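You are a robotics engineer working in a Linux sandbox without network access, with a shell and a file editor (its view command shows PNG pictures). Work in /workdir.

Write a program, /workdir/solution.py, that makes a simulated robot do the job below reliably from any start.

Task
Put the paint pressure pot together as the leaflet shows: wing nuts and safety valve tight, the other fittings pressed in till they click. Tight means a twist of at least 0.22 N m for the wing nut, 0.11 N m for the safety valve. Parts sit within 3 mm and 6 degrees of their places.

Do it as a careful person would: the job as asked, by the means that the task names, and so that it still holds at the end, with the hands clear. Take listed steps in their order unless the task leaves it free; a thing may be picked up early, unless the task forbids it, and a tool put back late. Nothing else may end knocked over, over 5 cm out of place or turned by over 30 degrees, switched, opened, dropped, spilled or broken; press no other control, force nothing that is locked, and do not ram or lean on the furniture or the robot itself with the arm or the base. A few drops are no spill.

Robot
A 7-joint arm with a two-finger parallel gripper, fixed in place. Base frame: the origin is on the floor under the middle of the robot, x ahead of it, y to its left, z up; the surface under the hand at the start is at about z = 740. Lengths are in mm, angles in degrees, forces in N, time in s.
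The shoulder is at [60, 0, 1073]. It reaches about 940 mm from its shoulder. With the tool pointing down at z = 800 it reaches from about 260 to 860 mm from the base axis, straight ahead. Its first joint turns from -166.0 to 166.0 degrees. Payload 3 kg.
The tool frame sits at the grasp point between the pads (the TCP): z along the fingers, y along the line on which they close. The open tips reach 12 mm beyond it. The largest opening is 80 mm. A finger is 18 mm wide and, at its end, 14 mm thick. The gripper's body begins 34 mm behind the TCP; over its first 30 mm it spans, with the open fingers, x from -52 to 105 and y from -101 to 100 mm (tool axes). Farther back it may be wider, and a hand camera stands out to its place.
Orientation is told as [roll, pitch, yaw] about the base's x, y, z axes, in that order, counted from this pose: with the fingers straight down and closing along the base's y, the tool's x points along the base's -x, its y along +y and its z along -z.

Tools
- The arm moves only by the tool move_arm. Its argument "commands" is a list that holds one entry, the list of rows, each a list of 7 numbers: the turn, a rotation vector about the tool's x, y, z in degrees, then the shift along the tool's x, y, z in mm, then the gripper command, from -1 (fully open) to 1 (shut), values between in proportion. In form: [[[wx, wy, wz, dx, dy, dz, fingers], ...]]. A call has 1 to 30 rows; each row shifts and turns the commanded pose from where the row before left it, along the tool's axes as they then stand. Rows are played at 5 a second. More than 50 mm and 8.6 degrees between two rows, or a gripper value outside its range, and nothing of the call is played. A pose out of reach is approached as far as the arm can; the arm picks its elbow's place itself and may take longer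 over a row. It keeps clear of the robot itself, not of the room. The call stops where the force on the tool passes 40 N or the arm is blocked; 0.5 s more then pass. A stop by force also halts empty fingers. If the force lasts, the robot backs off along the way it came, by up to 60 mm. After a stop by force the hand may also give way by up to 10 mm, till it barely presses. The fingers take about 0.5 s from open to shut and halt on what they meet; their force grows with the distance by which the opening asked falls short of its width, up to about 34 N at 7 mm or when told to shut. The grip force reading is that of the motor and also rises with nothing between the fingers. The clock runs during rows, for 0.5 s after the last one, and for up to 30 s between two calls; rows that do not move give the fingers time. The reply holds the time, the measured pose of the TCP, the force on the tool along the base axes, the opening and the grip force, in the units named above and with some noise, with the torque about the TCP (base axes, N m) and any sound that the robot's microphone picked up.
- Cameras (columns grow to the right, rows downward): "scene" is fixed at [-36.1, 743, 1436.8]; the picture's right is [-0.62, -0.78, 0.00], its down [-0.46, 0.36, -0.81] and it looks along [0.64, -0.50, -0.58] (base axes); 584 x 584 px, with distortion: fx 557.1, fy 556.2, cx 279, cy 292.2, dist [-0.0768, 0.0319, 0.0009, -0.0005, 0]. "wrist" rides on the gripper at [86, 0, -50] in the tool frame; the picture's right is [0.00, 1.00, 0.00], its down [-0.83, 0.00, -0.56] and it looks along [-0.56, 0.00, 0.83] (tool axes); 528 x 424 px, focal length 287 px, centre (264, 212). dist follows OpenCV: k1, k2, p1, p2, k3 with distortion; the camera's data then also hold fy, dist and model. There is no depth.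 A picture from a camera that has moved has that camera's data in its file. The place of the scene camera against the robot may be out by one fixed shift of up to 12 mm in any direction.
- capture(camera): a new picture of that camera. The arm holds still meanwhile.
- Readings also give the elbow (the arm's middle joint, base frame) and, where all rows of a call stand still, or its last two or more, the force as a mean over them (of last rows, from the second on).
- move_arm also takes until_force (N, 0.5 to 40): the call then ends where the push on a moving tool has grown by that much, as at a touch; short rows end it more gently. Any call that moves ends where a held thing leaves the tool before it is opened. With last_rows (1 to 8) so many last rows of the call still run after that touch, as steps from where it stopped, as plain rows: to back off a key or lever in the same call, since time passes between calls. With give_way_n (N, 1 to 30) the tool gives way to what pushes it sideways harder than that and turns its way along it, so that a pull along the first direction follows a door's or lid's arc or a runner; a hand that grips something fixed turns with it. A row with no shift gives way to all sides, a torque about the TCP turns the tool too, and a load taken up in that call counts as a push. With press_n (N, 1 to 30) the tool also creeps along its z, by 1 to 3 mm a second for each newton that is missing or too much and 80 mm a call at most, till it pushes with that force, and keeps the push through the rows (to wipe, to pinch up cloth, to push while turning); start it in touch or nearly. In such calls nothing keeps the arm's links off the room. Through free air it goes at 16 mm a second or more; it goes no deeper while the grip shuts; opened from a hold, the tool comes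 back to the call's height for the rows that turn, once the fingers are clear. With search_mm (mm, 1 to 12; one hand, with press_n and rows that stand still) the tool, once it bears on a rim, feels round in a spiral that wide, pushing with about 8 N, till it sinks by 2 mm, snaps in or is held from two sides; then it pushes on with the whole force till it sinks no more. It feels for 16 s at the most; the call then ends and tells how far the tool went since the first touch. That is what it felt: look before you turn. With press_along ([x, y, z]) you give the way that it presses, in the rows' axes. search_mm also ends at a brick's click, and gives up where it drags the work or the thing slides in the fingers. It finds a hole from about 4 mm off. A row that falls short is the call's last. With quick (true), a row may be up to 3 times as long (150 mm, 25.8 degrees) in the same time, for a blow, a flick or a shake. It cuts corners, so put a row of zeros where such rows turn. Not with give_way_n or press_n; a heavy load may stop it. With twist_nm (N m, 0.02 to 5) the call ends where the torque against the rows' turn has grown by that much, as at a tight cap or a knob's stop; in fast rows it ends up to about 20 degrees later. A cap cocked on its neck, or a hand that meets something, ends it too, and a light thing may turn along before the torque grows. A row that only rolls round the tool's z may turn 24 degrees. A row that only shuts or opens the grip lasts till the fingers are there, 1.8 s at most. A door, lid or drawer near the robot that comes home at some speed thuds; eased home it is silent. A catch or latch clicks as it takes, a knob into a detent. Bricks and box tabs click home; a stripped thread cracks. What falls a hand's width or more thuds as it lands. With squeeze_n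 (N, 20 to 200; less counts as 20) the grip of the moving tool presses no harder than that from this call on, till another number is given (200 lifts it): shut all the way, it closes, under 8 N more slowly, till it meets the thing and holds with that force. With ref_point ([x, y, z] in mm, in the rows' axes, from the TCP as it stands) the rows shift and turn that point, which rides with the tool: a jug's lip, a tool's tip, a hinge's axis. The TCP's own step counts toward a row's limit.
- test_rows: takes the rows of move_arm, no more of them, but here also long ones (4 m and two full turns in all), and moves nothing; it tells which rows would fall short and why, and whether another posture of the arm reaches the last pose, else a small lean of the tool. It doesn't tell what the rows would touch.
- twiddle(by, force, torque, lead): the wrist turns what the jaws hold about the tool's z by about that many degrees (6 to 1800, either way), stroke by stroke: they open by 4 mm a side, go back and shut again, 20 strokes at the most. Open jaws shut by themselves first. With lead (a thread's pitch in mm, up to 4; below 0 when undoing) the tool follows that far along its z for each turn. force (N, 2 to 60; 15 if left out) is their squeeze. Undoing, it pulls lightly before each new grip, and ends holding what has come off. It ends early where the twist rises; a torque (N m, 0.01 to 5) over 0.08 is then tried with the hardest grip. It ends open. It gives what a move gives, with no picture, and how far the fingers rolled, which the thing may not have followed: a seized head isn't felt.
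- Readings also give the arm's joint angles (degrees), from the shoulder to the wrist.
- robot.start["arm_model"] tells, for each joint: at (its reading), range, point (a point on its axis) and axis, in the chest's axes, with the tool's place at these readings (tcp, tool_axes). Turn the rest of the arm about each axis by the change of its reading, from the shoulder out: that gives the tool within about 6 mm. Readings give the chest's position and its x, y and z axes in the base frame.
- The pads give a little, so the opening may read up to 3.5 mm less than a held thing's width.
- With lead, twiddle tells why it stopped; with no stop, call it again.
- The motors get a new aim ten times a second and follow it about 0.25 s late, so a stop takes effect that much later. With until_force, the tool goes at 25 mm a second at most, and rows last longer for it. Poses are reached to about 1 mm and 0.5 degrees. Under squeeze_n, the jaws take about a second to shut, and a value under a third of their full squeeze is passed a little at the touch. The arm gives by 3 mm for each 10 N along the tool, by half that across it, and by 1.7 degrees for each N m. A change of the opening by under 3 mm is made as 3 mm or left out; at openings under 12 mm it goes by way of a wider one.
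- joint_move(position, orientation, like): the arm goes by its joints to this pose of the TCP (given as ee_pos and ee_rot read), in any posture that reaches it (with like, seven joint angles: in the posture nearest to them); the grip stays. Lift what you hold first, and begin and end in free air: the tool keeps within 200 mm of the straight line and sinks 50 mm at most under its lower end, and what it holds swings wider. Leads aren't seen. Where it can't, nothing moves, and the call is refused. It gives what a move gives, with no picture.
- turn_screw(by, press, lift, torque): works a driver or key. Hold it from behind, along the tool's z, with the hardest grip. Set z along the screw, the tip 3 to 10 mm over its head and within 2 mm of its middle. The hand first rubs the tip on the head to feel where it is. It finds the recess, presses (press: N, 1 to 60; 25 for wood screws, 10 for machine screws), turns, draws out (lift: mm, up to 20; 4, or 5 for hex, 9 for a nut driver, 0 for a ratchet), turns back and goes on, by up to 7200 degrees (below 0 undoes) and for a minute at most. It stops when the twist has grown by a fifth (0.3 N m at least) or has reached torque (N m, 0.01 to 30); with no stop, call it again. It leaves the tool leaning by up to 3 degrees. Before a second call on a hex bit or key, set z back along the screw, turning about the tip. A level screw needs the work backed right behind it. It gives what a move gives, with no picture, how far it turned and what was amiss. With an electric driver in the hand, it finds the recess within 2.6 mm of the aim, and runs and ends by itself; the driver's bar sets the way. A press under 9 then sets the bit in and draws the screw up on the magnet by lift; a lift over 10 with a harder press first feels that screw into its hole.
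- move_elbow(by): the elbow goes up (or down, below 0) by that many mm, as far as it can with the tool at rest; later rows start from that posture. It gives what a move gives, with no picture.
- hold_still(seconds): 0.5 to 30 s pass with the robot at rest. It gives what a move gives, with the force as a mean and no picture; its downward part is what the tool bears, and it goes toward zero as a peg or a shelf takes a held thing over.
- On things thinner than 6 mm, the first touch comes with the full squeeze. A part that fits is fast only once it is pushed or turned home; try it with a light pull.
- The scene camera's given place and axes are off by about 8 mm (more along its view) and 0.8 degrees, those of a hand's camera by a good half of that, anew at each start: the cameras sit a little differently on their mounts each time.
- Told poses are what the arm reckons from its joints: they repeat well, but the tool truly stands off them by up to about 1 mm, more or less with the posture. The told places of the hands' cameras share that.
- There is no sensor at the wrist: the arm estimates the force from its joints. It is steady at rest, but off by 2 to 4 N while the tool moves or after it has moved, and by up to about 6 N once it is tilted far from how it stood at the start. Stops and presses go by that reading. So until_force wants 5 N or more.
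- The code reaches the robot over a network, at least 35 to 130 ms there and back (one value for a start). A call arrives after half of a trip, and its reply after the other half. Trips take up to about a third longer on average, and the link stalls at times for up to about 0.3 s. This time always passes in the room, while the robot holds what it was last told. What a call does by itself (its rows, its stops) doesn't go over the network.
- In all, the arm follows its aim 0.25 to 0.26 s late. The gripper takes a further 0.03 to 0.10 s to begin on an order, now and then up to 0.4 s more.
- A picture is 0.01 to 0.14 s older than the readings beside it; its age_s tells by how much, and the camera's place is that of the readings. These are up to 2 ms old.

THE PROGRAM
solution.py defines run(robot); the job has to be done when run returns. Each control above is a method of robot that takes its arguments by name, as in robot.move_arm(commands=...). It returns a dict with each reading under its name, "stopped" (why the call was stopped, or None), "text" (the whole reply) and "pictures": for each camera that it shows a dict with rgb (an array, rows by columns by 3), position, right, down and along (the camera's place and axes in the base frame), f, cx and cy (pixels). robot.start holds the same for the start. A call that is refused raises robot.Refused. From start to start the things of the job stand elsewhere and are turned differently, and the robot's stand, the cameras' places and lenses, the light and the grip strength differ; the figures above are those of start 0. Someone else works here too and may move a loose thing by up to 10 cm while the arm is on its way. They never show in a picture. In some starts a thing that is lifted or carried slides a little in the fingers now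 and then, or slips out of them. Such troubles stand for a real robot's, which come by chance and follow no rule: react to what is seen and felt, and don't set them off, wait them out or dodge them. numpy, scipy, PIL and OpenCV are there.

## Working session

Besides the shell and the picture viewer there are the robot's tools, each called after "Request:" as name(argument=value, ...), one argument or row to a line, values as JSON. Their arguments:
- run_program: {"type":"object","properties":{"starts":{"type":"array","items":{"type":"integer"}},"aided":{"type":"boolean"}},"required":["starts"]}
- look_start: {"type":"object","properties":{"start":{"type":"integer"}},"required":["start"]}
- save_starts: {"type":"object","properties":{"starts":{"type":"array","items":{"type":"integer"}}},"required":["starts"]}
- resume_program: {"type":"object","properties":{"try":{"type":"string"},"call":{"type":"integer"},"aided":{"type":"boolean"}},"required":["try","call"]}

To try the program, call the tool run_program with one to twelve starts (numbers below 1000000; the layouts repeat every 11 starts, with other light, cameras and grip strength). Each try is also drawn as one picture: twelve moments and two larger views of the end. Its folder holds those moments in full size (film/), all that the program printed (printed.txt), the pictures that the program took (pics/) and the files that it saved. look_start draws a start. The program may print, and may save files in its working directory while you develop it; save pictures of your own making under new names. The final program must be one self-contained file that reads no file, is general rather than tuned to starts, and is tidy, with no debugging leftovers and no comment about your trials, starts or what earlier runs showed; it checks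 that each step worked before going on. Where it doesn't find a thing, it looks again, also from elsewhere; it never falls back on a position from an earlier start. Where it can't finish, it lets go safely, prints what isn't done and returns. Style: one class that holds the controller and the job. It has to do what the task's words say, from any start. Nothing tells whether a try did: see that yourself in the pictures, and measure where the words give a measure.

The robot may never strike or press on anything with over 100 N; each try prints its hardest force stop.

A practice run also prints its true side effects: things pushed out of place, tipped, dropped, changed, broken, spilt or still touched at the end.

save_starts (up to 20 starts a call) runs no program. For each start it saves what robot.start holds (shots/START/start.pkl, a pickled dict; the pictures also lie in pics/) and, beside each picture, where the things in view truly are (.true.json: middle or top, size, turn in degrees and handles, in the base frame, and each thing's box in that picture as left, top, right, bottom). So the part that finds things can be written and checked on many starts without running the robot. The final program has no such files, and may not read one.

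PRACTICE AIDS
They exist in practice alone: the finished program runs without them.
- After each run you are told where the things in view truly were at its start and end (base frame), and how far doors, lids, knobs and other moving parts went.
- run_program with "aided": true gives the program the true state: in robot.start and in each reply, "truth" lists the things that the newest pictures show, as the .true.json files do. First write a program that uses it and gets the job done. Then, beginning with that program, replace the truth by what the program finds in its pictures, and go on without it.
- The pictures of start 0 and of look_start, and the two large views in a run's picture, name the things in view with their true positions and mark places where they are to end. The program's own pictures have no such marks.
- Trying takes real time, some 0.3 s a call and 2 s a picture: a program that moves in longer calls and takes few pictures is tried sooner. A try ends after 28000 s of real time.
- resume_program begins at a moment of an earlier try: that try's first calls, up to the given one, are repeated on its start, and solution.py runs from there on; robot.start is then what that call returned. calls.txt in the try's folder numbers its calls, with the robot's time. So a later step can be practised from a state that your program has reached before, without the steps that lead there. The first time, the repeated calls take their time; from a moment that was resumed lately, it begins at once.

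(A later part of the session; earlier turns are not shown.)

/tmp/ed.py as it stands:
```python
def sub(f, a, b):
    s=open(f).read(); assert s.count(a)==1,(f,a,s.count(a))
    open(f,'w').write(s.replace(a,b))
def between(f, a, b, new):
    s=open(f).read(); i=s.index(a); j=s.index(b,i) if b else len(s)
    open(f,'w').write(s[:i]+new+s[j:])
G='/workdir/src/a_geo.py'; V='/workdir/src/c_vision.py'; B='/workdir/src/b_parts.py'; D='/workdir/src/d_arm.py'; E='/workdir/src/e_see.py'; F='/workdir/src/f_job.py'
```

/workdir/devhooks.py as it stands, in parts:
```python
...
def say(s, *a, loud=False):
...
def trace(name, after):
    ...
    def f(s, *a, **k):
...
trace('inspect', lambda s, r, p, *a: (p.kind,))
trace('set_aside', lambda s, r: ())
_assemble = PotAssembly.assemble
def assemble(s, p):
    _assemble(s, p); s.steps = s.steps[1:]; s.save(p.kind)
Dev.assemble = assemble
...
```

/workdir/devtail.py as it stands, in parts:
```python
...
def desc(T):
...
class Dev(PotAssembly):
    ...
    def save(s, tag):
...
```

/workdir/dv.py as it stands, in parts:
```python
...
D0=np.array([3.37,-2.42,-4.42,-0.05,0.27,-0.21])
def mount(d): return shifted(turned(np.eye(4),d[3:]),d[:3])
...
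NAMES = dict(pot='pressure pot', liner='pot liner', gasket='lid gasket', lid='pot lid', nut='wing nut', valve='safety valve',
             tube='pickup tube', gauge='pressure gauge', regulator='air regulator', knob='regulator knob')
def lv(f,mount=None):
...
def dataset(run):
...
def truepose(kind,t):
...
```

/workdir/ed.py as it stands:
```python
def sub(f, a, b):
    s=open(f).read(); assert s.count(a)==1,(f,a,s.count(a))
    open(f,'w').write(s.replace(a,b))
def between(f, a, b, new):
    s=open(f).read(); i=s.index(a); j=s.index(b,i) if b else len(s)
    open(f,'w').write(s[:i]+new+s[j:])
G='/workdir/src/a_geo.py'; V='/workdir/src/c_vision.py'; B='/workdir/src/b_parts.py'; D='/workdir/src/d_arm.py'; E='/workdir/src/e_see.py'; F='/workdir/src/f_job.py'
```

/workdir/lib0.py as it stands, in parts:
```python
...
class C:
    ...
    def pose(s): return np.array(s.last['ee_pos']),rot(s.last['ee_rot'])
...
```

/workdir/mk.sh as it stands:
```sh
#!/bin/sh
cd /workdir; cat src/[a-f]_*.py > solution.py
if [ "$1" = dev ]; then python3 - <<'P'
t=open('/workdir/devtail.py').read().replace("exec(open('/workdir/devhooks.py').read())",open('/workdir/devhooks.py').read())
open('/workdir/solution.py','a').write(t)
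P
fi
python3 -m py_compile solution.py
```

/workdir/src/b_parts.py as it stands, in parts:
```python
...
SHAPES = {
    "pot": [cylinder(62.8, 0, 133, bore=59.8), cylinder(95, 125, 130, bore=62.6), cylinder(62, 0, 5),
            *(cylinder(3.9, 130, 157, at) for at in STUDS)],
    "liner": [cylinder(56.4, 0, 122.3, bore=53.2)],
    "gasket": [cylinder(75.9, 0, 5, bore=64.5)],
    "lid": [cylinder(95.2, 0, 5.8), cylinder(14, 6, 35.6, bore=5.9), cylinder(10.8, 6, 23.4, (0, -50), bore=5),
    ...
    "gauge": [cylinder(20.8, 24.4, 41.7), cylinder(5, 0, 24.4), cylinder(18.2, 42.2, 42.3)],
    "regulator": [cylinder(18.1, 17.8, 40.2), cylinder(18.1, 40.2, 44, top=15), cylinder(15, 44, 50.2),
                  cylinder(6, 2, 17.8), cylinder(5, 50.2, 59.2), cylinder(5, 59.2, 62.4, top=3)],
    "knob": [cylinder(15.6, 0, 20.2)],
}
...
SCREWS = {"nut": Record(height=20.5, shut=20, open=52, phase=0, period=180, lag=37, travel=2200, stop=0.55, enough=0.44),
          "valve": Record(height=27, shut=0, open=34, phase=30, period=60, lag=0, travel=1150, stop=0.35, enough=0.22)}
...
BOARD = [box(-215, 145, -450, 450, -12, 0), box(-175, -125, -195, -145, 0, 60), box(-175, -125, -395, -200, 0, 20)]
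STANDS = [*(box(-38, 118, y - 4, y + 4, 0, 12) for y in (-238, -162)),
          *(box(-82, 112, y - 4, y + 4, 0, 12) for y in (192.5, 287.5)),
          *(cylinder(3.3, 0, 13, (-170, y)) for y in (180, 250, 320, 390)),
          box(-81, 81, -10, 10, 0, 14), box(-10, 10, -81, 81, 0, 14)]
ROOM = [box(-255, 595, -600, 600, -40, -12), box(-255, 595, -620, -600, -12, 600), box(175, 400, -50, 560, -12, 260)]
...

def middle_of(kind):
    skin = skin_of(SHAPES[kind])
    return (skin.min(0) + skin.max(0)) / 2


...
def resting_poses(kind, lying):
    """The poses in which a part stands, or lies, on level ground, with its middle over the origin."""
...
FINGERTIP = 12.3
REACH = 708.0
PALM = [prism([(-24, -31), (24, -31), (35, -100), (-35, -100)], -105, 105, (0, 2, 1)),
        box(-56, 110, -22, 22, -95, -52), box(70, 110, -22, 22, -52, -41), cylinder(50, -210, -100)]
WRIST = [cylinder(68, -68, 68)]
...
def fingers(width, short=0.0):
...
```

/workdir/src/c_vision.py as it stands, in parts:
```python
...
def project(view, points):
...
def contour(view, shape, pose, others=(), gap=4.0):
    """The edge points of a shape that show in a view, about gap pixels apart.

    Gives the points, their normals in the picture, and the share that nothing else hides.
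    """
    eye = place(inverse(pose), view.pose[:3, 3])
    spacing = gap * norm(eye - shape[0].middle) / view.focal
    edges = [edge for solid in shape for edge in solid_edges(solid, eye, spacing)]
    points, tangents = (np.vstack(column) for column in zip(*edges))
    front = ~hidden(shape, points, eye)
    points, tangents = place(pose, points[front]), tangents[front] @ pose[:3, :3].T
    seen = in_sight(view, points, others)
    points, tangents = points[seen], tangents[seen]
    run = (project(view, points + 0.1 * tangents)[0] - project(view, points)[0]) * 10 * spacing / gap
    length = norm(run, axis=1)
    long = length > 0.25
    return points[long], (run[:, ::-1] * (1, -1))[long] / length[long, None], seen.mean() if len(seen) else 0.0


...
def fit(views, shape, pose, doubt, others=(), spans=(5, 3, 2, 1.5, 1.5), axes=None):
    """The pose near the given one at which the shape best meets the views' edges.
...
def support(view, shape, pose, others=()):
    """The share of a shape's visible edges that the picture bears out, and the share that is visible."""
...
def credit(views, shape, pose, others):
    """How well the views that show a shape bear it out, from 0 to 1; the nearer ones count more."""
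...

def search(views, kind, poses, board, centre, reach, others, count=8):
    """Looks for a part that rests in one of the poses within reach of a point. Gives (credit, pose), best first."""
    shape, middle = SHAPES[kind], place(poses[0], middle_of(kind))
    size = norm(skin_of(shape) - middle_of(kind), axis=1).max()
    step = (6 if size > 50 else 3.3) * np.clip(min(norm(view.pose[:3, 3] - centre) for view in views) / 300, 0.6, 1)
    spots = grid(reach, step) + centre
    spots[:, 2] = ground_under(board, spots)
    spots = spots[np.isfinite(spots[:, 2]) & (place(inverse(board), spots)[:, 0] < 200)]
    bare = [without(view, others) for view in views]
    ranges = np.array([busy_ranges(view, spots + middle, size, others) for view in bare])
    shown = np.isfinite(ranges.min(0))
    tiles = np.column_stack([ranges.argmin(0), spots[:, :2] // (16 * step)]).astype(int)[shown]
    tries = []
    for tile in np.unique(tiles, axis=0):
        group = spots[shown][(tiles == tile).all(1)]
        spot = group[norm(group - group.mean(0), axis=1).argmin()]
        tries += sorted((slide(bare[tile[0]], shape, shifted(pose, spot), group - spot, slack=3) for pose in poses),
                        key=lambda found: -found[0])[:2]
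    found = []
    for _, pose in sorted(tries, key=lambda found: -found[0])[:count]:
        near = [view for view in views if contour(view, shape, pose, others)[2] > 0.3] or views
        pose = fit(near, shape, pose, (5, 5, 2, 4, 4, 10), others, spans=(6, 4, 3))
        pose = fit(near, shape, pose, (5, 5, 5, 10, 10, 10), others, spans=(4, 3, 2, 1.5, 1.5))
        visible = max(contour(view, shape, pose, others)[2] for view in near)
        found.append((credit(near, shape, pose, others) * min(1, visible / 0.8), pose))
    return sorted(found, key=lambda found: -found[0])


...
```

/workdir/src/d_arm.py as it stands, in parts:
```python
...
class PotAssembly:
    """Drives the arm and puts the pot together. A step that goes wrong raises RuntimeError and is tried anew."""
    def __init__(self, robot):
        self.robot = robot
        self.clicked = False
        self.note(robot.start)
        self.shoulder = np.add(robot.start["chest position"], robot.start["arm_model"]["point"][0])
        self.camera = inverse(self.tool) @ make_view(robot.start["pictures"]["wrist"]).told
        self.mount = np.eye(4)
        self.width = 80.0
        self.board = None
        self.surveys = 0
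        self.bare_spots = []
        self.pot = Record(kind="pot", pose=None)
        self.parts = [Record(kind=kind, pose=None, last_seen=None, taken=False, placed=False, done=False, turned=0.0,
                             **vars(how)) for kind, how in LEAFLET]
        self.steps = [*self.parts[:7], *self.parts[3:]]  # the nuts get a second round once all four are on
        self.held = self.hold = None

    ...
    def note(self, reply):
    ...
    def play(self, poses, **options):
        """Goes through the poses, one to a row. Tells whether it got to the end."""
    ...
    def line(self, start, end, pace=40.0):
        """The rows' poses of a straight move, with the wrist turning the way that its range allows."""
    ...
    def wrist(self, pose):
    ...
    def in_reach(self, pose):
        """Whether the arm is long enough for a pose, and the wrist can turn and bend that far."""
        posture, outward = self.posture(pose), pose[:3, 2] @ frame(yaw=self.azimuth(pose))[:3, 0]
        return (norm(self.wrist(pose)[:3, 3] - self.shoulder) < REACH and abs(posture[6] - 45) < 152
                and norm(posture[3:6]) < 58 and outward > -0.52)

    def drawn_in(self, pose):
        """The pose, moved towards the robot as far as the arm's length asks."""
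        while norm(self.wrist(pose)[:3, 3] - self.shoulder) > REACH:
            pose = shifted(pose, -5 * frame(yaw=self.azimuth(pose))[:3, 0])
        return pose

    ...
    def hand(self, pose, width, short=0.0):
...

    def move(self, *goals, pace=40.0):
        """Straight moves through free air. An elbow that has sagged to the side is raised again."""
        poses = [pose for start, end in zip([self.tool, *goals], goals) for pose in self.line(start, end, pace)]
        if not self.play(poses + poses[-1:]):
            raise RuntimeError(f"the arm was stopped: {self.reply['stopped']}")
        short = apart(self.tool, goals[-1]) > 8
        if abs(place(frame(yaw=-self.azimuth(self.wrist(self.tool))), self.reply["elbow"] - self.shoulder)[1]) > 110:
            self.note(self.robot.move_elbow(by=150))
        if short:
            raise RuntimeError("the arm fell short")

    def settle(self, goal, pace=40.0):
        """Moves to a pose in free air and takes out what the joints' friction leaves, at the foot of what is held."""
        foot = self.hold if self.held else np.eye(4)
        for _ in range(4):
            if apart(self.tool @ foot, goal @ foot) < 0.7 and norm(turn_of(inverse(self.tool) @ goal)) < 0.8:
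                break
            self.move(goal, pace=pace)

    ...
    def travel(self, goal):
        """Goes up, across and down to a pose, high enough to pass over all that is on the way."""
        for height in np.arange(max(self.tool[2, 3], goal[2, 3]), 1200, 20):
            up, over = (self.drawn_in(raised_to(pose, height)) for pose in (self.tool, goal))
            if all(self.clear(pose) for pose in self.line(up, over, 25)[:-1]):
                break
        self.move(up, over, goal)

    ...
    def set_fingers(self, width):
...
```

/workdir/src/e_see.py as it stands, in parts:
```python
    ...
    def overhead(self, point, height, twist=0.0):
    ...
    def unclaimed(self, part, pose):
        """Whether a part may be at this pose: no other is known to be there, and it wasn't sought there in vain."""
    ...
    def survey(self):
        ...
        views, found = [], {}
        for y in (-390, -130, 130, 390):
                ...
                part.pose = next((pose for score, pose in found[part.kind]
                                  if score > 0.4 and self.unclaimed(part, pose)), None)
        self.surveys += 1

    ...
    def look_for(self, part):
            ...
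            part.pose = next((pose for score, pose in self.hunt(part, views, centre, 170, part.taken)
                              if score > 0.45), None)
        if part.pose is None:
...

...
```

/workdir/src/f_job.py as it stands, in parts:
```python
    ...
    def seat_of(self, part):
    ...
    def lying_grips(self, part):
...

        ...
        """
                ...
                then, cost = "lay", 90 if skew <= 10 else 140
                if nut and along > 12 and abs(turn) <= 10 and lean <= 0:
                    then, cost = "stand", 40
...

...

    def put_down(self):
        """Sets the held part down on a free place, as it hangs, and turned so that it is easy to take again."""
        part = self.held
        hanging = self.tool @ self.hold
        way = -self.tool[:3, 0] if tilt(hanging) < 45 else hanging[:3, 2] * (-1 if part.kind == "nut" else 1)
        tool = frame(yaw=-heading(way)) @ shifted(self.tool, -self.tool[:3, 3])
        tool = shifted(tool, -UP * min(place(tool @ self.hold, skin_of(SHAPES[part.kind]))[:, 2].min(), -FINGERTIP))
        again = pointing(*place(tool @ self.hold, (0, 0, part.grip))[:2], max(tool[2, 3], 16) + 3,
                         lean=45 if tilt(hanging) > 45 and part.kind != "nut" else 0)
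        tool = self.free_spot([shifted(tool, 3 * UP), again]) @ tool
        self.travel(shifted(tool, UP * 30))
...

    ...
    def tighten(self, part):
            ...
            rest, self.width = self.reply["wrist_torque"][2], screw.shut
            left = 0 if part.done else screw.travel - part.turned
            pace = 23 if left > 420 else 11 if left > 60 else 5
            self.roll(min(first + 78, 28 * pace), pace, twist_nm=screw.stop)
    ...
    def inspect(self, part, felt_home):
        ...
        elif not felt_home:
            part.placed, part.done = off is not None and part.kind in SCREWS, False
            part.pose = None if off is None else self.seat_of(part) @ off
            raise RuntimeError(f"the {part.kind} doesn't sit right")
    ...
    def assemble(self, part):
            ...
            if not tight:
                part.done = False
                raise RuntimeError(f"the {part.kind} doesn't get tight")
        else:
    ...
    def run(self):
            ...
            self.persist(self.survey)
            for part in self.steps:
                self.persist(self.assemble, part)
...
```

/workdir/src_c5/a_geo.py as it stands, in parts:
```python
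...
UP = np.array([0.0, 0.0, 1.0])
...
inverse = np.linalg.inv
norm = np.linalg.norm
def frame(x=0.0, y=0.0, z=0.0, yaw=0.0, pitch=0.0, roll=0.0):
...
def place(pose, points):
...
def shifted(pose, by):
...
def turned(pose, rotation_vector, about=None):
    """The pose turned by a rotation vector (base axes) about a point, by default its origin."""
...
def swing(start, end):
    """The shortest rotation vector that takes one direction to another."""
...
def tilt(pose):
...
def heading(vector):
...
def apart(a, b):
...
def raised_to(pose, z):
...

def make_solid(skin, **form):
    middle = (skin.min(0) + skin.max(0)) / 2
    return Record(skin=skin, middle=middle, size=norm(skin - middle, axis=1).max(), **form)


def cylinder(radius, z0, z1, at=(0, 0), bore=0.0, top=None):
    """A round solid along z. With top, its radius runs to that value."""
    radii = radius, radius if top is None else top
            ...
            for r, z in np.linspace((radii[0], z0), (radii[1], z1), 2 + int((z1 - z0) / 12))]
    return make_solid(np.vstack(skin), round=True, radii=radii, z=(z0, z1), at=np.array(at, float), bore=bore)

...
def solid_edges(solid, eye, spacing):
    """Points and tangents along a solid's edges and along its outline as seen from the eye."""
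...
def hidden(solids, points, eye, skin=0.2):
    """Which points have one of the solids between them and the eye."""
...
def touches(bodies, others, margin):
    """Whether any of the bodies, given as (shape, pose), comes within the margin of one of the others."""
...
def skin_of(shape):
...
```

View /tmp/m.png

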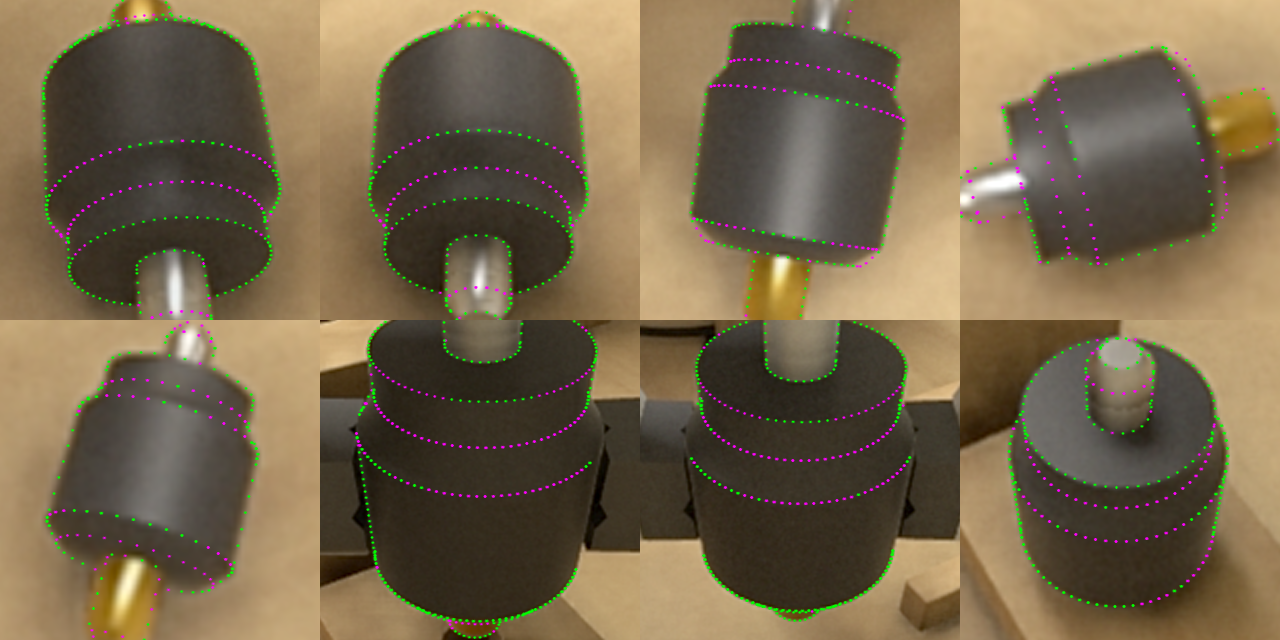

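```bash
cd /workdir && python3 - <<'P'
exec(open('/tmp/ed.py').read())
sub(G,'''def make_solid(skin, **form):
    middle = (skin.min(0) + skin.max(0)) / 2
    return Record(skin=skin, middle=middle, size=norm(skin - middle, axis=1).max(), **form)''','''def make_solid(skin, smooth=False, **form):
    middle = (skin.min(0) + skin.max(0)) / 2
    return Record(skin=skin, middle=middle, size=norm(skin - middle, axis=1).max(), smooth=smooth, **form)''')
sub(G,'''bore=0.0, top=None):
    """A round solid along z. With top, its radius runs to that value."""''','''bore=0.0, top=None, smooth=False):
    """A round solid along z. With top, its radius runs to that value. Of a smooth one only the outline shows."""''')
sub(G,'''make_solid(np.vstack(skin), round=True,''','''make_solid(np.vstack(skin), smooth, round=True,''')
sub(V,'''    edges = [edge for solid in shape for edge in solid_edges(solid, eye, spacing)]
    points, tangents = (np.vstack(column) for column in zip(*edges))
    front = ~hidden(shape, points, eye)
''','''    edges = [(points, tangents, points + solid.smooth * (points - eye))
             for solid in shape for points, tangents in solid_edges(solid, eye, spacing)]
    points, tangents, probes = (np.vstack(column) for column in zip(*edges))
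    front = ~hidden(shape, probes, eye)
''')
between(B,'''    "regulator": [cylinder''','''    "knob": [cyl''','''    "regulator": [cylinder(18.1, 17.5, 39.8, smooth=True), cylinder(15.2, 14, 17.5, top=18.1, smooth=True),
                  cylinder(18.1, 39.8, 44.4, top=15, smooth=True), cylinder(15, 30, 50), cylinder(5.2, 0, 14),
                  cylinder(5, 50, 59.2), cylinder(5, 59.2, 62.2, top=3)],
''')
sub(B,'''REACH = 708.0
''','''REACH = 708.0
UPPER_ARM, FOREARM, FOREARM_CRANK = 326.6, 392.8, 12.1
''')
between(D,'''        """Whether the arm is long enough for a pose''','    def drawn_in','''        """Whether the arm is long enough for a pose, and the wrist need neither turn too far nor bend backwards."""
        arm = self.wrist(pose)[:3, 3] - self.shoulder
        span, posture = norm(arm), self.posture(pose)
        if span > REACH or abs(posture[6] - 45) > 152 or norm(posture[3:6]) > 58:
            return False
        slope = np.arccos((span ** 2 + FOREARM ** 2 - UPPER_ARM ** 2) / (2 * span * FOREARM)) - np.arcsin(arm[2] / span)
        forearm = frame(yaw=heading(arm), pitch=np.degrees(slope) + FOREARM_CRANK)
        return pose[:3, 2] @ forearm[:3, 2] < -0.05

''')
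between(D,'    def move(','    def settle','''    def move(self, *goals, pace=40.0):
        """Straight moves through free air."""
        poses = [pose for start, end in zip([self.tool, *goals], goals) for pose in self.line(start, end, pace)]
        if not self.play(poses + poses[-1:]):
            raise RuntimeError(f"the arm was stopped: {self.reply['stopped']}")
        if apart(self.tool, goals[-1]) > 8:
            raise RuntimeError("the arm fell short")

    def unwind(self):
        """Where the elbow has wandered to the side, swings the arm back to its plain posture, high over the bench."""
        if abs(self.reply["joint angles"][2]) > 60:
            azimuth = self.azimuth(self.pot.pose)
            home = self.overhead(place(frame(*self.shoulder, azimuth), (520, 0, 0)), 1150, 45)
            self.play(self.line(self.tool, self.drawn_in(raised_to(self.tool, 1150))))
            self.note(self.robot.joint_move(position=home[:3, 3].tolist(), orientation=[0, 0, azimuth + 45],
                                            like=[azimuth, -5, 0, 115, 0, 70, -45]))

''')
sub(D,'''        for height in np.arange(max(self.tool[2, 3], goal[2, 3]), 1200, 20):''','''        self.unwind()
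        for height in np.arange(max(self.tool[2, 3], goal[2, 3]), 1200, 20):''')
sub(D,'''        self.steps = [*self.parts[:7], *self.parts[3:]]  # the nuts get a second round once all four are on
''','')
sub(F,'for part in self.steps:','for part in self.parts:')
sub(F,'''            left = 0 if part.done else screw.travel - part.turned
''','''            left = screw.travel - part.turned
''')
sub(F,'''                part.done = False
                raise RuntimeError(f"the {part.kind} doesn't get tight")''','''                raise RuntimeError(f"the {part.kind} doesn't get tight")''')
sub(F,'''            part.placed, part.done = off is not None and part.kind in SCREWS, False
''','''            part.placed = off is not None and part.kind in SCREWS
''')
sub(F,'''if nut and along > 12 and abs(turn) <= 10 and lean <= 0:''','''if nut and along > 12 and abs(turn) <= 10 and tilt(part.pose) + lean < 100:''')
between(F,'    def put_down','        again = ','''    def put_down(self):
        """Sets the held part down on a free place, so that it is easy to take again; its top end is not left low."""
        part = self.held
        hanging = self.tool @ self.hold
        way = -self.tool[:3, 0] if tilt(hanging) < 45 else hanging[:3, 2] * (-1 if part.kind == "nut" else 1)
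        righting = swing(hanging[:3, 2], UP) * np.clip(tilt(hanging) - 98, 0, 24) / max(tilt(hanging), 1)
        tool = frame(yaw=-heading(way)) @ turned(shifted(self.tool, -self.tool[:3, 3]), righting)
        lowest = place(tool, np.vstack([place(self.hold, skin_of(SHAPES[part.kind])), skin_of(fingers(30))]))[:, 2].min()
        tool = shifted(tool, -UP * lowest)
''')
sub(F,'''        lowest = place(tool, np.vstack([place(self.hold, skin_of(SHAPES[part.kind])), skin_of(fingers(30))]))[:, 2].min()
        tool = shifted(tool, -UP * lowest)
''','''        skin = np.vstack([place(self.hold, skin_of(SHAPES[part.kind])), skin_of(fingers(round(self.opening)))])
        tool = shifted(tool, -UP * place(tool, skin)[:, 2].min())
''')
s=open('devhooks.py').read()
s=s.replace("    _assemble(s, p); s.steps = s.steps[1:]; s.save(p.kind)","    if p.done: return\n    _assemble(s, p); s.save(p.kind)")
s=s.replace("trace('set_aside'","trace('set_aside'")
open('devhooks.py','w').write(s); open('devhooks0.py','w').write(s)
P
./mk.sh dev; awk 'length>120{print FILENAME": "FNR": "length}' src/*.py
cat > t17.py <<'P'
"""search for a fallen part on saved views: t17.py run kind cx cy reach calls..."""
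from dv import *
import time
r,kind=sys.argv[1:3]; c=np.array([float(sys.argv[3]),float(sys.argv[4]),752]); V=[lv(f'runs/{r}/v{int(n):04d}.pkl') for n in sys.argv[6:]]; p=V[-1].p
oth=[(BOARD+STANDS+ROOM,p['board'])]+[(SHAPES[k],T) for k,T in p['things'] if T is not None and k!=kind]
reach=float(sys.argv[5]); t0=time.time(); F=[]
for lying in (False,True): F+=search(V,kind,resting_poses(kind,lying),p['board'],c,reach,oth,4+int(reach/(30 if lying else 100)))
F.sort(key=lambda f:-f[0]); T=[t for v in V for t in v.truth if t['name']==NAMES[kind]][-1]
print('true',T['centre'],T['tilt'],T['yaw'],'%.0fs'%(time.time()-t0),[('%.2f'%s,(place(P,middle_of(kind))-T['centre']).round().tolist(),round(tilt(P))) for s,P in F[:4]])
P
python3 t17.py 032_start59 regulator 682 -85 170 549 551; python3 t17.py 032_start59 regulator 756 145 600 553 555 557 559;  python3 t17.py 032_start59 regulator 656 385 20 603; python3 t17.py 032_start59 regulator 656 385 170 605 607;  python3 t17.py 032_start59 regulator 657 -91 20 575; python3 t17.py 032_start59 regulator 756 145 600 609 611 613 616
```

```text
src/b_parts.py: 54: 121
src/f_job.py: 297: 123
true [657.0, -91.0, 772.0] 79 -101.0 7s [('0.47', [-0.0, 1.0, -1.0], 77), ('0.34', [-46.0, 60.0, 57.0], 95), ('0.34', [-1.0, 2.0, -2.0], 99), ('0.21', [186.0, -22.0, -7.0], 76)]
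true [657.0, -91.0, 772.0] 79 -101.0 17s [('0.53', [-0.0, 1.0, 0.0], 80), ('0.46', [-159.0, -186.0, -12.0], 96), ('0.43', [-85.0, -195.0, -1.0], 94), ('0.41', [-63.0, -195.0, 0.0], 95)]
true [656.0, 385.0, 770.0] 90 -132.0 1s [('0.62', [-1.0, 1.0, -4.0], 89), ('0.62', [-1.0, 1.0, -4.0], 89), ('0.41', [-2.0, 2.0, -2.0], 87), ('0.29', [2.0, -2.0, -6.0], 97)]
true [656.0, 385.0, 770.0] 90 -132.0 6s [('0.49', [-1.0, 1.0, -2.0], 89), ('0.49', [-1.0, 1.0, -2.0], 89), ('0.46', [135.0, -71.0, 0.0], 92), ('0.44', [108.0, -71.0, -1.0], 91)]
true [657.0, -91.0, 772.0] 79 -101.0 1s [('0.56', [2.0, 1.0, -2.0], 82), ('0.43', [1.0, 1.0, -3.0], 89), ('0.26', [-1.0, -5.0, 2.0], 101), ('0.26', [-3.0, -5.0, 3.0], 90)]Traceback (most recent call last):
  File "/workdir/t17.py", line 4, in <module>
    r,kind=sys.argv[1:3]; c=np.array([float(sys.argv[3]),float(sys.argv[4]),752]); V=[lv(f'runs/{r}/v{int(n):04d}.pkl') for n in sys.argv[6:]]; p=V[-1].p
                                                                                      ~~^^^^^^^^^^^^^^^^^^^^^^^^^^^^^^^
  File "/workdir/dv.py", line 30, in lv
    p=pickle.load(open(f,'rb')); v=make_view(p); v.p=p; v.pose=v.told@(p['mount'] if mount is None else mount); v.name=f.split('/')[-2][4:]+'/'+f[-8:-4]; v.n=int(f[-8:-4])
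                  ~~~~^^^^^^^^
FileNotFoundError: [Errno 2] No such file or directory: 'runs/032_start59/v0609.pkl'
```

```bash
cd /workdir && python3 - <<'P'
exec(open('/tmp/ed.py').read())
sub(V,'''        near = [view for view in views if contour(view, shape, pose, others)[2] > 0.3] or views
''','''        near = [view for view in bare if contour(view, shape, pose, others)[2] > 0.3] or bare
''')
P
python3 t17.py 032_start59 regulator 682 -85 170 549 551; python3 t17.py 032_start59 regulator 756 145 600 553 555 557 559;  python3 t17.py 032_start59 regulator 656 385 20 603; python3 t17.py 032_start59 regulator 656 385 170 605 607;  python3 t17.py 032_start59 regulator 657 -91 20 575; python3 t17.py 032_start59 regulator 756 145 600 610 612 614 616; ls t*.py; head -30 t9.py
```

```text
true [657.0, -91.0, 772.0] 79 -101.0 7s [('0.44', [-0.0, 1.0, -1.0], 77), ('0.31', [-1.0, 1.0, -1.0], 100), ('0.24', [183.0, -26.0, -2.0], 94), ('0.21', [-47.0, 61.0, 55.0], 95)]
true [657.0, -91.0, 772.0] 79 -101.0 20s [('0.49', [-0.0, 1.0, 0.0], 81), ('0.46', [-159.0, -186.0, -13.0], 96), ('0.32', [1.0, -8.0, -2.0], 92), ('0.30', [4.0, -15.0, 12.0], 6)]
true [656.0, 385.0, 770.0] 90 -132.0 1s [('0.62', [-1.0, 1.0, -4.0], 89), ('0.62', [-1.0, 1.0, -4.0], 89), ('0.41', [-2.0, 2.0, -2.0], 87), ('0.29', [2.0, -2.0, -6.0], 97)]
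true [656.0, 385.0, 770.0] 90 -132.0 5s [('0.49', [-1.0, 1.0, -2.0], 89), ('0.49', [-1.0, 1.0, -2.0], 89), ('0.41', [72.0, -70.0, 0.0], 88), ('0.40', [108.0, -71.0, -2.0], 91)]
true [657.0, -91.0, 772.0] 79 -101.0 1s [('0.65', [2.0, 1.0, -2.0], 80), ('0.43', [2.0, 2.0, -4.0], 89), ('0.27', [1.0, -5.0, -1.0], 94), ('0.26', [-0.0, -5.0, 2.0], 102)]
true [656.0, 385.0, 770.0] 90 -132.0 15s [('0.55', [-1.0, -3.0, -9.0], 93), ('0.34', [-1.0, 5.0, 3.0], 81), ('0.34', [-0.0, 12.0, 17.0], 10), ('0.33', [152.0, -71.0, 5.0], 93)]
t1.py
t10.py
t11.py
t12.py
t13.py
t14.py
t15.py
t16.py
t17.py
t2.py
t3.py
t4.py
t5.py
t6.py
t7.py
t8.py
t9.py
truth.py
from mock import *
for n in range(11):
    s=job(n); print('L',n, [(place(inverse(s.board),place(p.pose,middle_of(p.kind))).round().astype(int).tolist(), round(tilt(p.pose)), round(heading((inverse(s.board)@p.pose)[:3,2]))) for p in s.parts if p.kind in('nut',) and p.pose is not None], '|', [(p.kind,place(inverse(s.board),place(p.pose,middle_of(p.kind))).round().astype(int).tolist()[:2]) for p in s.parts if p.kind in('liner','gauge','knob')])
```

```bash
cd /workdir && cat > t18.py <<'P'
from dv import *
import time
for r in sys.argv[1:]:
    V=[lv(f) for f in sorted(glob.glob(f'runs/{r}/v0*.pkl'))[-3:]]; p=V[-1].p
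    for v in V: v.pose=v.told@mount(D0) if r.endswith('t0') else v.pose
    board=fit(V,BOARD,p['board'],(5,5,5,1,1,1))
    for kind in ('valve','tube','gauge','regulator','knob'):
        T=[t for v in V for t in v.truth if t['name']==NAMES[kind]]
        if not T: continue
        T=T[-1]; oth=[(BOARD+STANDS+ROOM,board)]+[(SHAPES[k],board@inverse(p['board'])@X) for k,X in p['things'] if X is not None and k!=kind]
        t0=time.time(); F=[]
        for lying in (False,True): F+=search(V,kind,resting_poses(kind,lying),board,place(board,(-60,-230,0)),250,oth,4+int(250/(30 if lying else 100)))
        F.sort(key=lambda f:-f[0]); E=[norm((place(P,middle_of(kind))-T['centre'])) for s,P in F]
        good=[(round(s,2),round(tilt(P))) for (s,P),e in zip(F,E) if e<16][:2]; bad=[round(s,2) for (s,P),e in zip(F,E) if e>=16][:2]
        print(r,kind,place(inverse(board),T['centre']).round(),'t',T['tilt'],good,bad,'%.0fs'%(time.time()-t0),flush=True)
P
(python3 t18.py 029_start0 029_start3 & python3 t18.py 029_start6 029_start7; wait) 2>&1 | sed 's/np.float64//g' | sort
```

```text
029_start0 gauge [-212. -498.   10.] t 91 [] [0.53, 0.51] 9s
029_start0 knob [-163.  129.  243.] t 1 [] [0.51, 0.51] 5s
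029_start0 regulator [-103. -201.   19.] t 90 [(0.32, 83), (0.32, 83)] [0.32, 0.29] 11s
029_start0 tube [-17. -92.  10.] t 87 [(0.53, 87), (0.27, 89)] [0.35, 0.28] 4s
029_start0 valve [ -58. -331.   25.] t 0 [(0.54, 1), (0.54, 1)] [0.31, 0.26] 11s
029_start3 gauge [ -67. -276.   25.] t 0 [(0.74, 1), (0.42, 51)] [(0.42), 0.41] 11s
029_start3 knob [-106.  101.    9.] t 0 [] [0.42, 0.41] 5s
029_start3 regulator [ -74. -201.   34.] t 0 [(0.55, 1), (0.32, 99)] [0.42, 0.42] 10s
029_start3 tube [-20. -98.   8.] t 87 [(0.36, 90), (0.35, 89)] [0.36, (0.31)] 5s
029_start3 valve [ -98. -323.   17.] t 90 [] [0.31, 0.28] 13s
029_start6 gauge [ -76. -282.   24.] t 0 [(0.75, 2), (0.32, 49)] [0.47, 0.41] 10s
029_start6 knob [-173.  130.  242.] t 0 [] [0.52, 0.51] 6s
029_start6 regulator [ -84. -199.   33.] t 0 [(0.59, 1), (0.59, 1)] [0.44, 0.32] 11s
029_start6 tube [-165.  -56.   11.] t 87 [(0.23, 84)] [(0.34), 0.26] 4s
029_start6 valve [ -64. -331.   27.] t 0 [(0.52, 1), (0.52, 1)] [0.32, 0.25] 11s
029_start7 gauge [ -69. -275.   19.] t 0 [(0.68, 3), (0.68, 3)] [0.42, 0.37] 11s
029_start7 knob [-104.  104.    9.] t 0 [] [0.41, 0.41] 5s
029_start7 regulator [ -76. -196.   29.] t 0 [(0.48, 3), (0.48, 3)] [0.41, 0.41] 10s
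029_start7 tube [-154.  -76.    7.] t 87 [(0.39, 90), (0.3, 87)] [0.32, 0.3] 4s
029_start7 valve [ -28. -334.    9.] t 90 [(0.4, 90), (0.4, 90)] [0.25, 0.25] 13s
```

```bash
cd /workdir && cat > t19.py <<'P'
from dv import *
def ratio(view,shape,pose):
    body = place(pose, shape[0].middle + 0.92 * (shape[0].skin - shape[0].middle))
    px = project(view, body)[0].round().astype(int).clip(0, view.size - 1)
    return np.median(view.rgb[px[:, 1], px[:, 0], 1]) / np.percentile(view.rgb[..., 1],80)
import collections; R=collections.defaultdict(list)
for r in sorted(glob.glob('runs/019_*'))+sorted(glob.glob('runs/032_*')):
    V,board=dataset(r) if '019' in r else ([lv(f) for f in sorted(glob.glob(r+'/v0*.pkl'))[8:]],None)
    for v in V[7:]:
        for kind in ('regulator','gauge','knob'):
            for t in v.truth:
                if t['name']==NAMES[kind] and t['tilt']<5 and t['centre'][2]<800:
                    T=truepose(kind,t); P=contour(v,SHAPES[kind],T)
                    if P[2]>.9 and support(v,SHAPES[kind],fit([v],SHAPES[kind],T,(2,2,2,1,1,1)))[0]>.4: R[kind].append(ratio(v,SHAPES[kind],fit([v],SHAPES[kind],T,(2,2,2,1,1,1))))
        b=v.p['board'] if board is None else board
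        for xy in ((-100,-100),(30,192),(-215,-440),(-235,100),(-150,-300)):
            T=b@frame(*xy)
            if contour(v,SHAPES['regulator'],T)[2]>.9: R[xy].append(ratio(v,SHAPES['regulator'],T))
for k,x in R.items(): print(k,len(x),np.percentile(x,[0,5,50,95,100]).round(2))
P
python3 t19.py
```

```text
(30, 192) 125 [0.32 0.35 0.89 1.27 1.3 ]
regulator 64 [0.13 0.18 0.22 0.28 0.29]
gauge 55 [0.19 0.22 0.41 0.68 1.23]
knob 97 [0.16 0.19 0.3  0.49 0.55]
(-215, -440) 40 [0.47 0.55 0.72 0.82 0.83]
(-150, -300) 79 [0.64 0.68 1.07 1.17 1.22]
(-100, -100) 99 [0.47 0.58 0.88 1.02 1.21]
(-235, 100) 70 [0.18 0.41 0.61 0.98 1.12]
```

```bash
cd /workdir && python3 - <<'P'
exec(open('/tmp/ed.py').read())
sub(V,'''def search(views''','''def greenness(view, shape, pose):
    """How much green a shape's body shows, as a share of what the light parts of the picture do."""
    body = place(pose, shape[0].middle + 0.92 * (shape[0].skin - shape[0].middle))
    columns, rows = project(view, body)[0].round().astype(int).clip(0, view.size - 1).T
    return np.median(view.rgb[rows, columns, 1]) / np.percentile(view.rgb[..., 1], 80)


def search(views''')
sub(V,'''        found.append((credit(near, shape, pose, others) * min(1, visible / 0.8), pose))''','''        too_light = min(greenness(view, shape, pose) for view in near) > MOST_GREEN.get(kind, np.inf)
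        found.append((credit(near, shape, pose, others) * min(1, visible / 0.8) * (0.5 if too_light else 1), pose))''')
sub(B,'''

def middle_of''','''

# The black and the red part show little green, unlike the wood round them.
MOST_GREEN = {"regulator": 0.42, "knob": 0.65}


def middle_of''')
sub(E,'if score > 0.45), None)','if score > 0.38), None)')
sub(E,'if score > 0.4 and self.unclaimed(part, pose)), None)','if score > 0.38 and self.unclaimed(part, pose)), None)')
P
python3 t17.py 032_start59 regulator 756 145 600 553 555 557 559
cat > devhooks_fall.py <<'P'
exec(open('/workdir/devhooks0.py').read())
DROPS = {'valve': 1, 'tube': 1, 'gauge': 1, 'regulator': 1, 'knob': 1}
_bring = Dev.bring
def bring(s, p):
    if DROPS.get(p.kind) and p.on != p.kind:
        DROPS[p.kind] -= 1; rng = np.random.default_rng(s.robot.n + int(time.time()))
        goal = turned(shifted(s.tool, UP * rng.uniform(40, 90)), np.append(rng.normal(0, 9, 2), 0))
        s.move(s.drawn_in(goal)); s.say('DROP', p.kind, desc(s.tool))
        s.robot.move_arm(commands=[[[0, 0, 0, 0, 0, 0, -1 if p.spare > 0 else 1]] * 3]); s.set_fingers(p.shut)
    return _bring(s, p)
Dev.bring = bring
P
python3 - <<'P'
t=open('/workdir/devhooks_fall.py').read().replace("exec(open('/workdir/devhooks0.py').read())",open('/workdir/devhooks0.py').read())
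open('/workdir/devhooks.py','w').write(t)
P
./mk.sh dev; grep STATE runs/032_start67/log.txt | cut -c1-40 | tr '\n' ';'
```

```text
true [657.0, -91.0, 772.0] 79 -101.0 20s [('0.49', [-0.0, 1.0, 0.0], 81), ('0.32', [1.0, -8.0, -2.0], 92), ('0.30', [4.0, -15.0, 12.0], 6), ('0.29', [4.0, -15.0, 11.0], 6)]
[25] STATE survey t 46.2 cpu 48;[48] STATE liner t 113.4 cpu 53;[64] STATE gasket t 135.6 cpu 55;[82] STATE lid t 164.1 cpu 58;[150] STATE nut t 322.1 cpu 67;[289] STATE nut t 650.2 cpu 124;[454] STATE nut t 1050.0 cpu 193;[523] STATE nut t 1209.3 cpu 201;[533] STATE nut t 1227.4 cpu 202;[542] STATE nut t 1242.9 cpu 203;[553] STATE nut t 1262.2 cpu 204;[562] STATE nut t 1276.5 cpu 205;[595] STATE valve t 1346.3 cpu 207;[619] STATE tube t 1393.7 cpu 209;[639] STATE gauge t 1429.3 cpu 212;[658] STATE regulator t 1460.9 cpu 214;[679] STATE knob t 1500.3 cpu 216;
```

```bash
cd /workdir && cat >> devhooks_fall.py <<'P'
_asm = Dev.assemble
def assemble2(s, p):
    if p.kind == 'nut':
        if not p.done: s.fake = getattr(s, 'fake', []) + [(SHAPES['nut'], s.seat_of(p))]
        return
    _asm(s, p)
Dev.assemble = assemble2
_room = PotAssembly.has_room
Dev.has_room = lambda s, pose, width, margin, *a: _room(s, pose, width, margin, *a) and not touches(s.hand(pose, width, margin), getattr(s, 'fake', []), margin)
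P
cat > use.sh <<'P'
#!/bin/sh
# use.sh HOOKFILE : build dev solution with that hook file
python3 - "$1" <<'Q'
import sys
t=open('/workdir/'+sys.argv[1]).read().replace("exec(open('/workdir/devhooks0.py').read())",open('/workdir/devhooks0.py').read())
open('/workdir/devhooks.py','w').write(t)
Q
/workdir/mk.sh dev
P
chmod +x use.sh; ./use.sh devhooks_fall.py
```

```text
(no output)
```

Request:
run_program(
  starts=[60,62],
  aided=true,
)

```text
start 60: the program ran to its end; ended at 944 s after 290 calls; force stops 0; side effects: none; picture: runs/033_start60/film.png
truly, at the start (base frame, mm): pot liner middle [795.0, 401.0, 813.0], turned -52.0 degrees; lid gasket middle [602.0, 453.0, 766.0], turned -45.0 degrees; pot lid middle [273.0, 747.0, 782.0], turned -45.0 degrees; wing nut middle [100.0, 796.0, 760.0], turned -105.0 degrees; wing nut middle [69.0, 714.0, 760.0], turned 62.0 degrees; wing nut middle [113.0, 622.0, 760.0], turned -43.0 degrees; wing nut middle [272.0, 445.0, 760.0], turned -6.0 degrees; pickup tube middle [446.0, 340.0, 837.0], turned -45.0 degrees; air regulator middle [492.0, 294.0, 789.0], turned -45.0 degrees; regulator knob middle [467.0, 238.0, 763.0], turned 122.0 degrees; pressure gauge middle [692.0, 176.0, 761.0], turned -128.0 degrees; safety valve middle [588.0, 199.0, 785.0], turned -45.0 degrees
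truly, at the end (base frame, mm): pot lid middle [432.0, 566.0, 905.0], turned -47.0 degrees; wing nut middle [101.0, 799.0, 760.0], turned -106.0 degrees; wing nut middle [70.0, 716.0, 760.0], turned 62.0 degrees; wing nut middle [115.0, 621.0, 760.0], turned -43.0 degrees; safety valve middle [396.0, 532.0, 919.0], turned -92.0 degrees
Trouble: the valve slipped out of the fingers
Trouble: the tube slipped out of the fingers
Trouble: the tube doesn't show anywhere
Trouble: the tube doesn't come free
Trouble: the hand can't get at the tube
Trouble: the tube doesn't show anywhere
Trouble: the tube doesn't show anywhere
Trouble: the tube doesn't show anywhere
Not done: nut, nut, nut, nut, tube, gauge, regulator, knob.

start 62: the program ran to its end; ended at 983 s after 318 calls; force stops 0; side effects: none; picture: runs/033_start62/film.png
truly, at the start (base frame, mm): pot liner middle [760.0, -343.0, 813.0], turned 28.0 degrees; lid gasket middle [696.0, -105.0, 766.0], turned -90.0 degrees; pot lid middle [671.0, 335.0, 782.0], turned -90.0 degrees; wing nut middle [464.0, 465.0, 760.0], turned -76.0 degrees; wing nut middle [578.0, 503.0, 760.0], turned -94.0 degrees; wing nut middle [539.0, 481.0, 760.0], turned 99.0 degrees; wing nut middle [432.0, 54.0, 749.0], turned 103.0 degrees; pickup tube middle [506.0, -75.0, 837.0], turned -90.0 degrees; air regulator middle [506.0, -140.0, 789.0], turned -90.0 degrees; regulator knob middle [522.0, 243.0, 763.0], turned -98.0 degrees; pressure gauge middle [572.0, -79.0, 773.0], turned -167.0 degrees; safety valve middle [506.0, -275.0, 785.0], turned -90.0 degrees
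truly, at the end (base frame, mm): pot lid middle [656.0, 94.0, 905.0], turned -95.0 degrees; wing nut middle [465.0, 463.0, 760.0], turned -76.0 degrees; wing nut middle [578.0, 505.0, 760.0], turned -94.0 degrees; wing nut middle [539.0, 478.0, 760.0], turned 99.0 degrees; wing nut middle [432.0, 54.0, 749.0], turned 103.0 degrees; pickup tube middle [547.0, -58.0, 806.0], turned 43.0 degrees; air regulator middle [506.0, -140.0, 789.0], turned -90.0 degrees; regulator knob middle [522.0, 243.0, 763.0], turned -98.0 degrees; pressure gauge middle [574.0, -99.0, 767.0], turned 152.0 degrees; safety valve middle [606.0, 98.0, 919.0], turned -155.0 degrees; pressure pot middle [656.0, 94.0, 831.0], turned -94.0 degrees; paint pot board middle [621.0, 95.0, 776.0], turned -90.0 degrees
Trouble: the valve slipped out of the fingers
Trouble: the tube slipped out of the fingers
Trouble: the tube doesn't show anywhere
Trouble: the tube doesn't show anywhere
Trouble: the tube doesn't come free
Trouble: the tube doesn't show anywhere
Trouble: the tube doesn't come free
Trouble: the tube doesn't come free
Not done: nut, nut, nut, nut, tube, gauge, regulator, knob.
```

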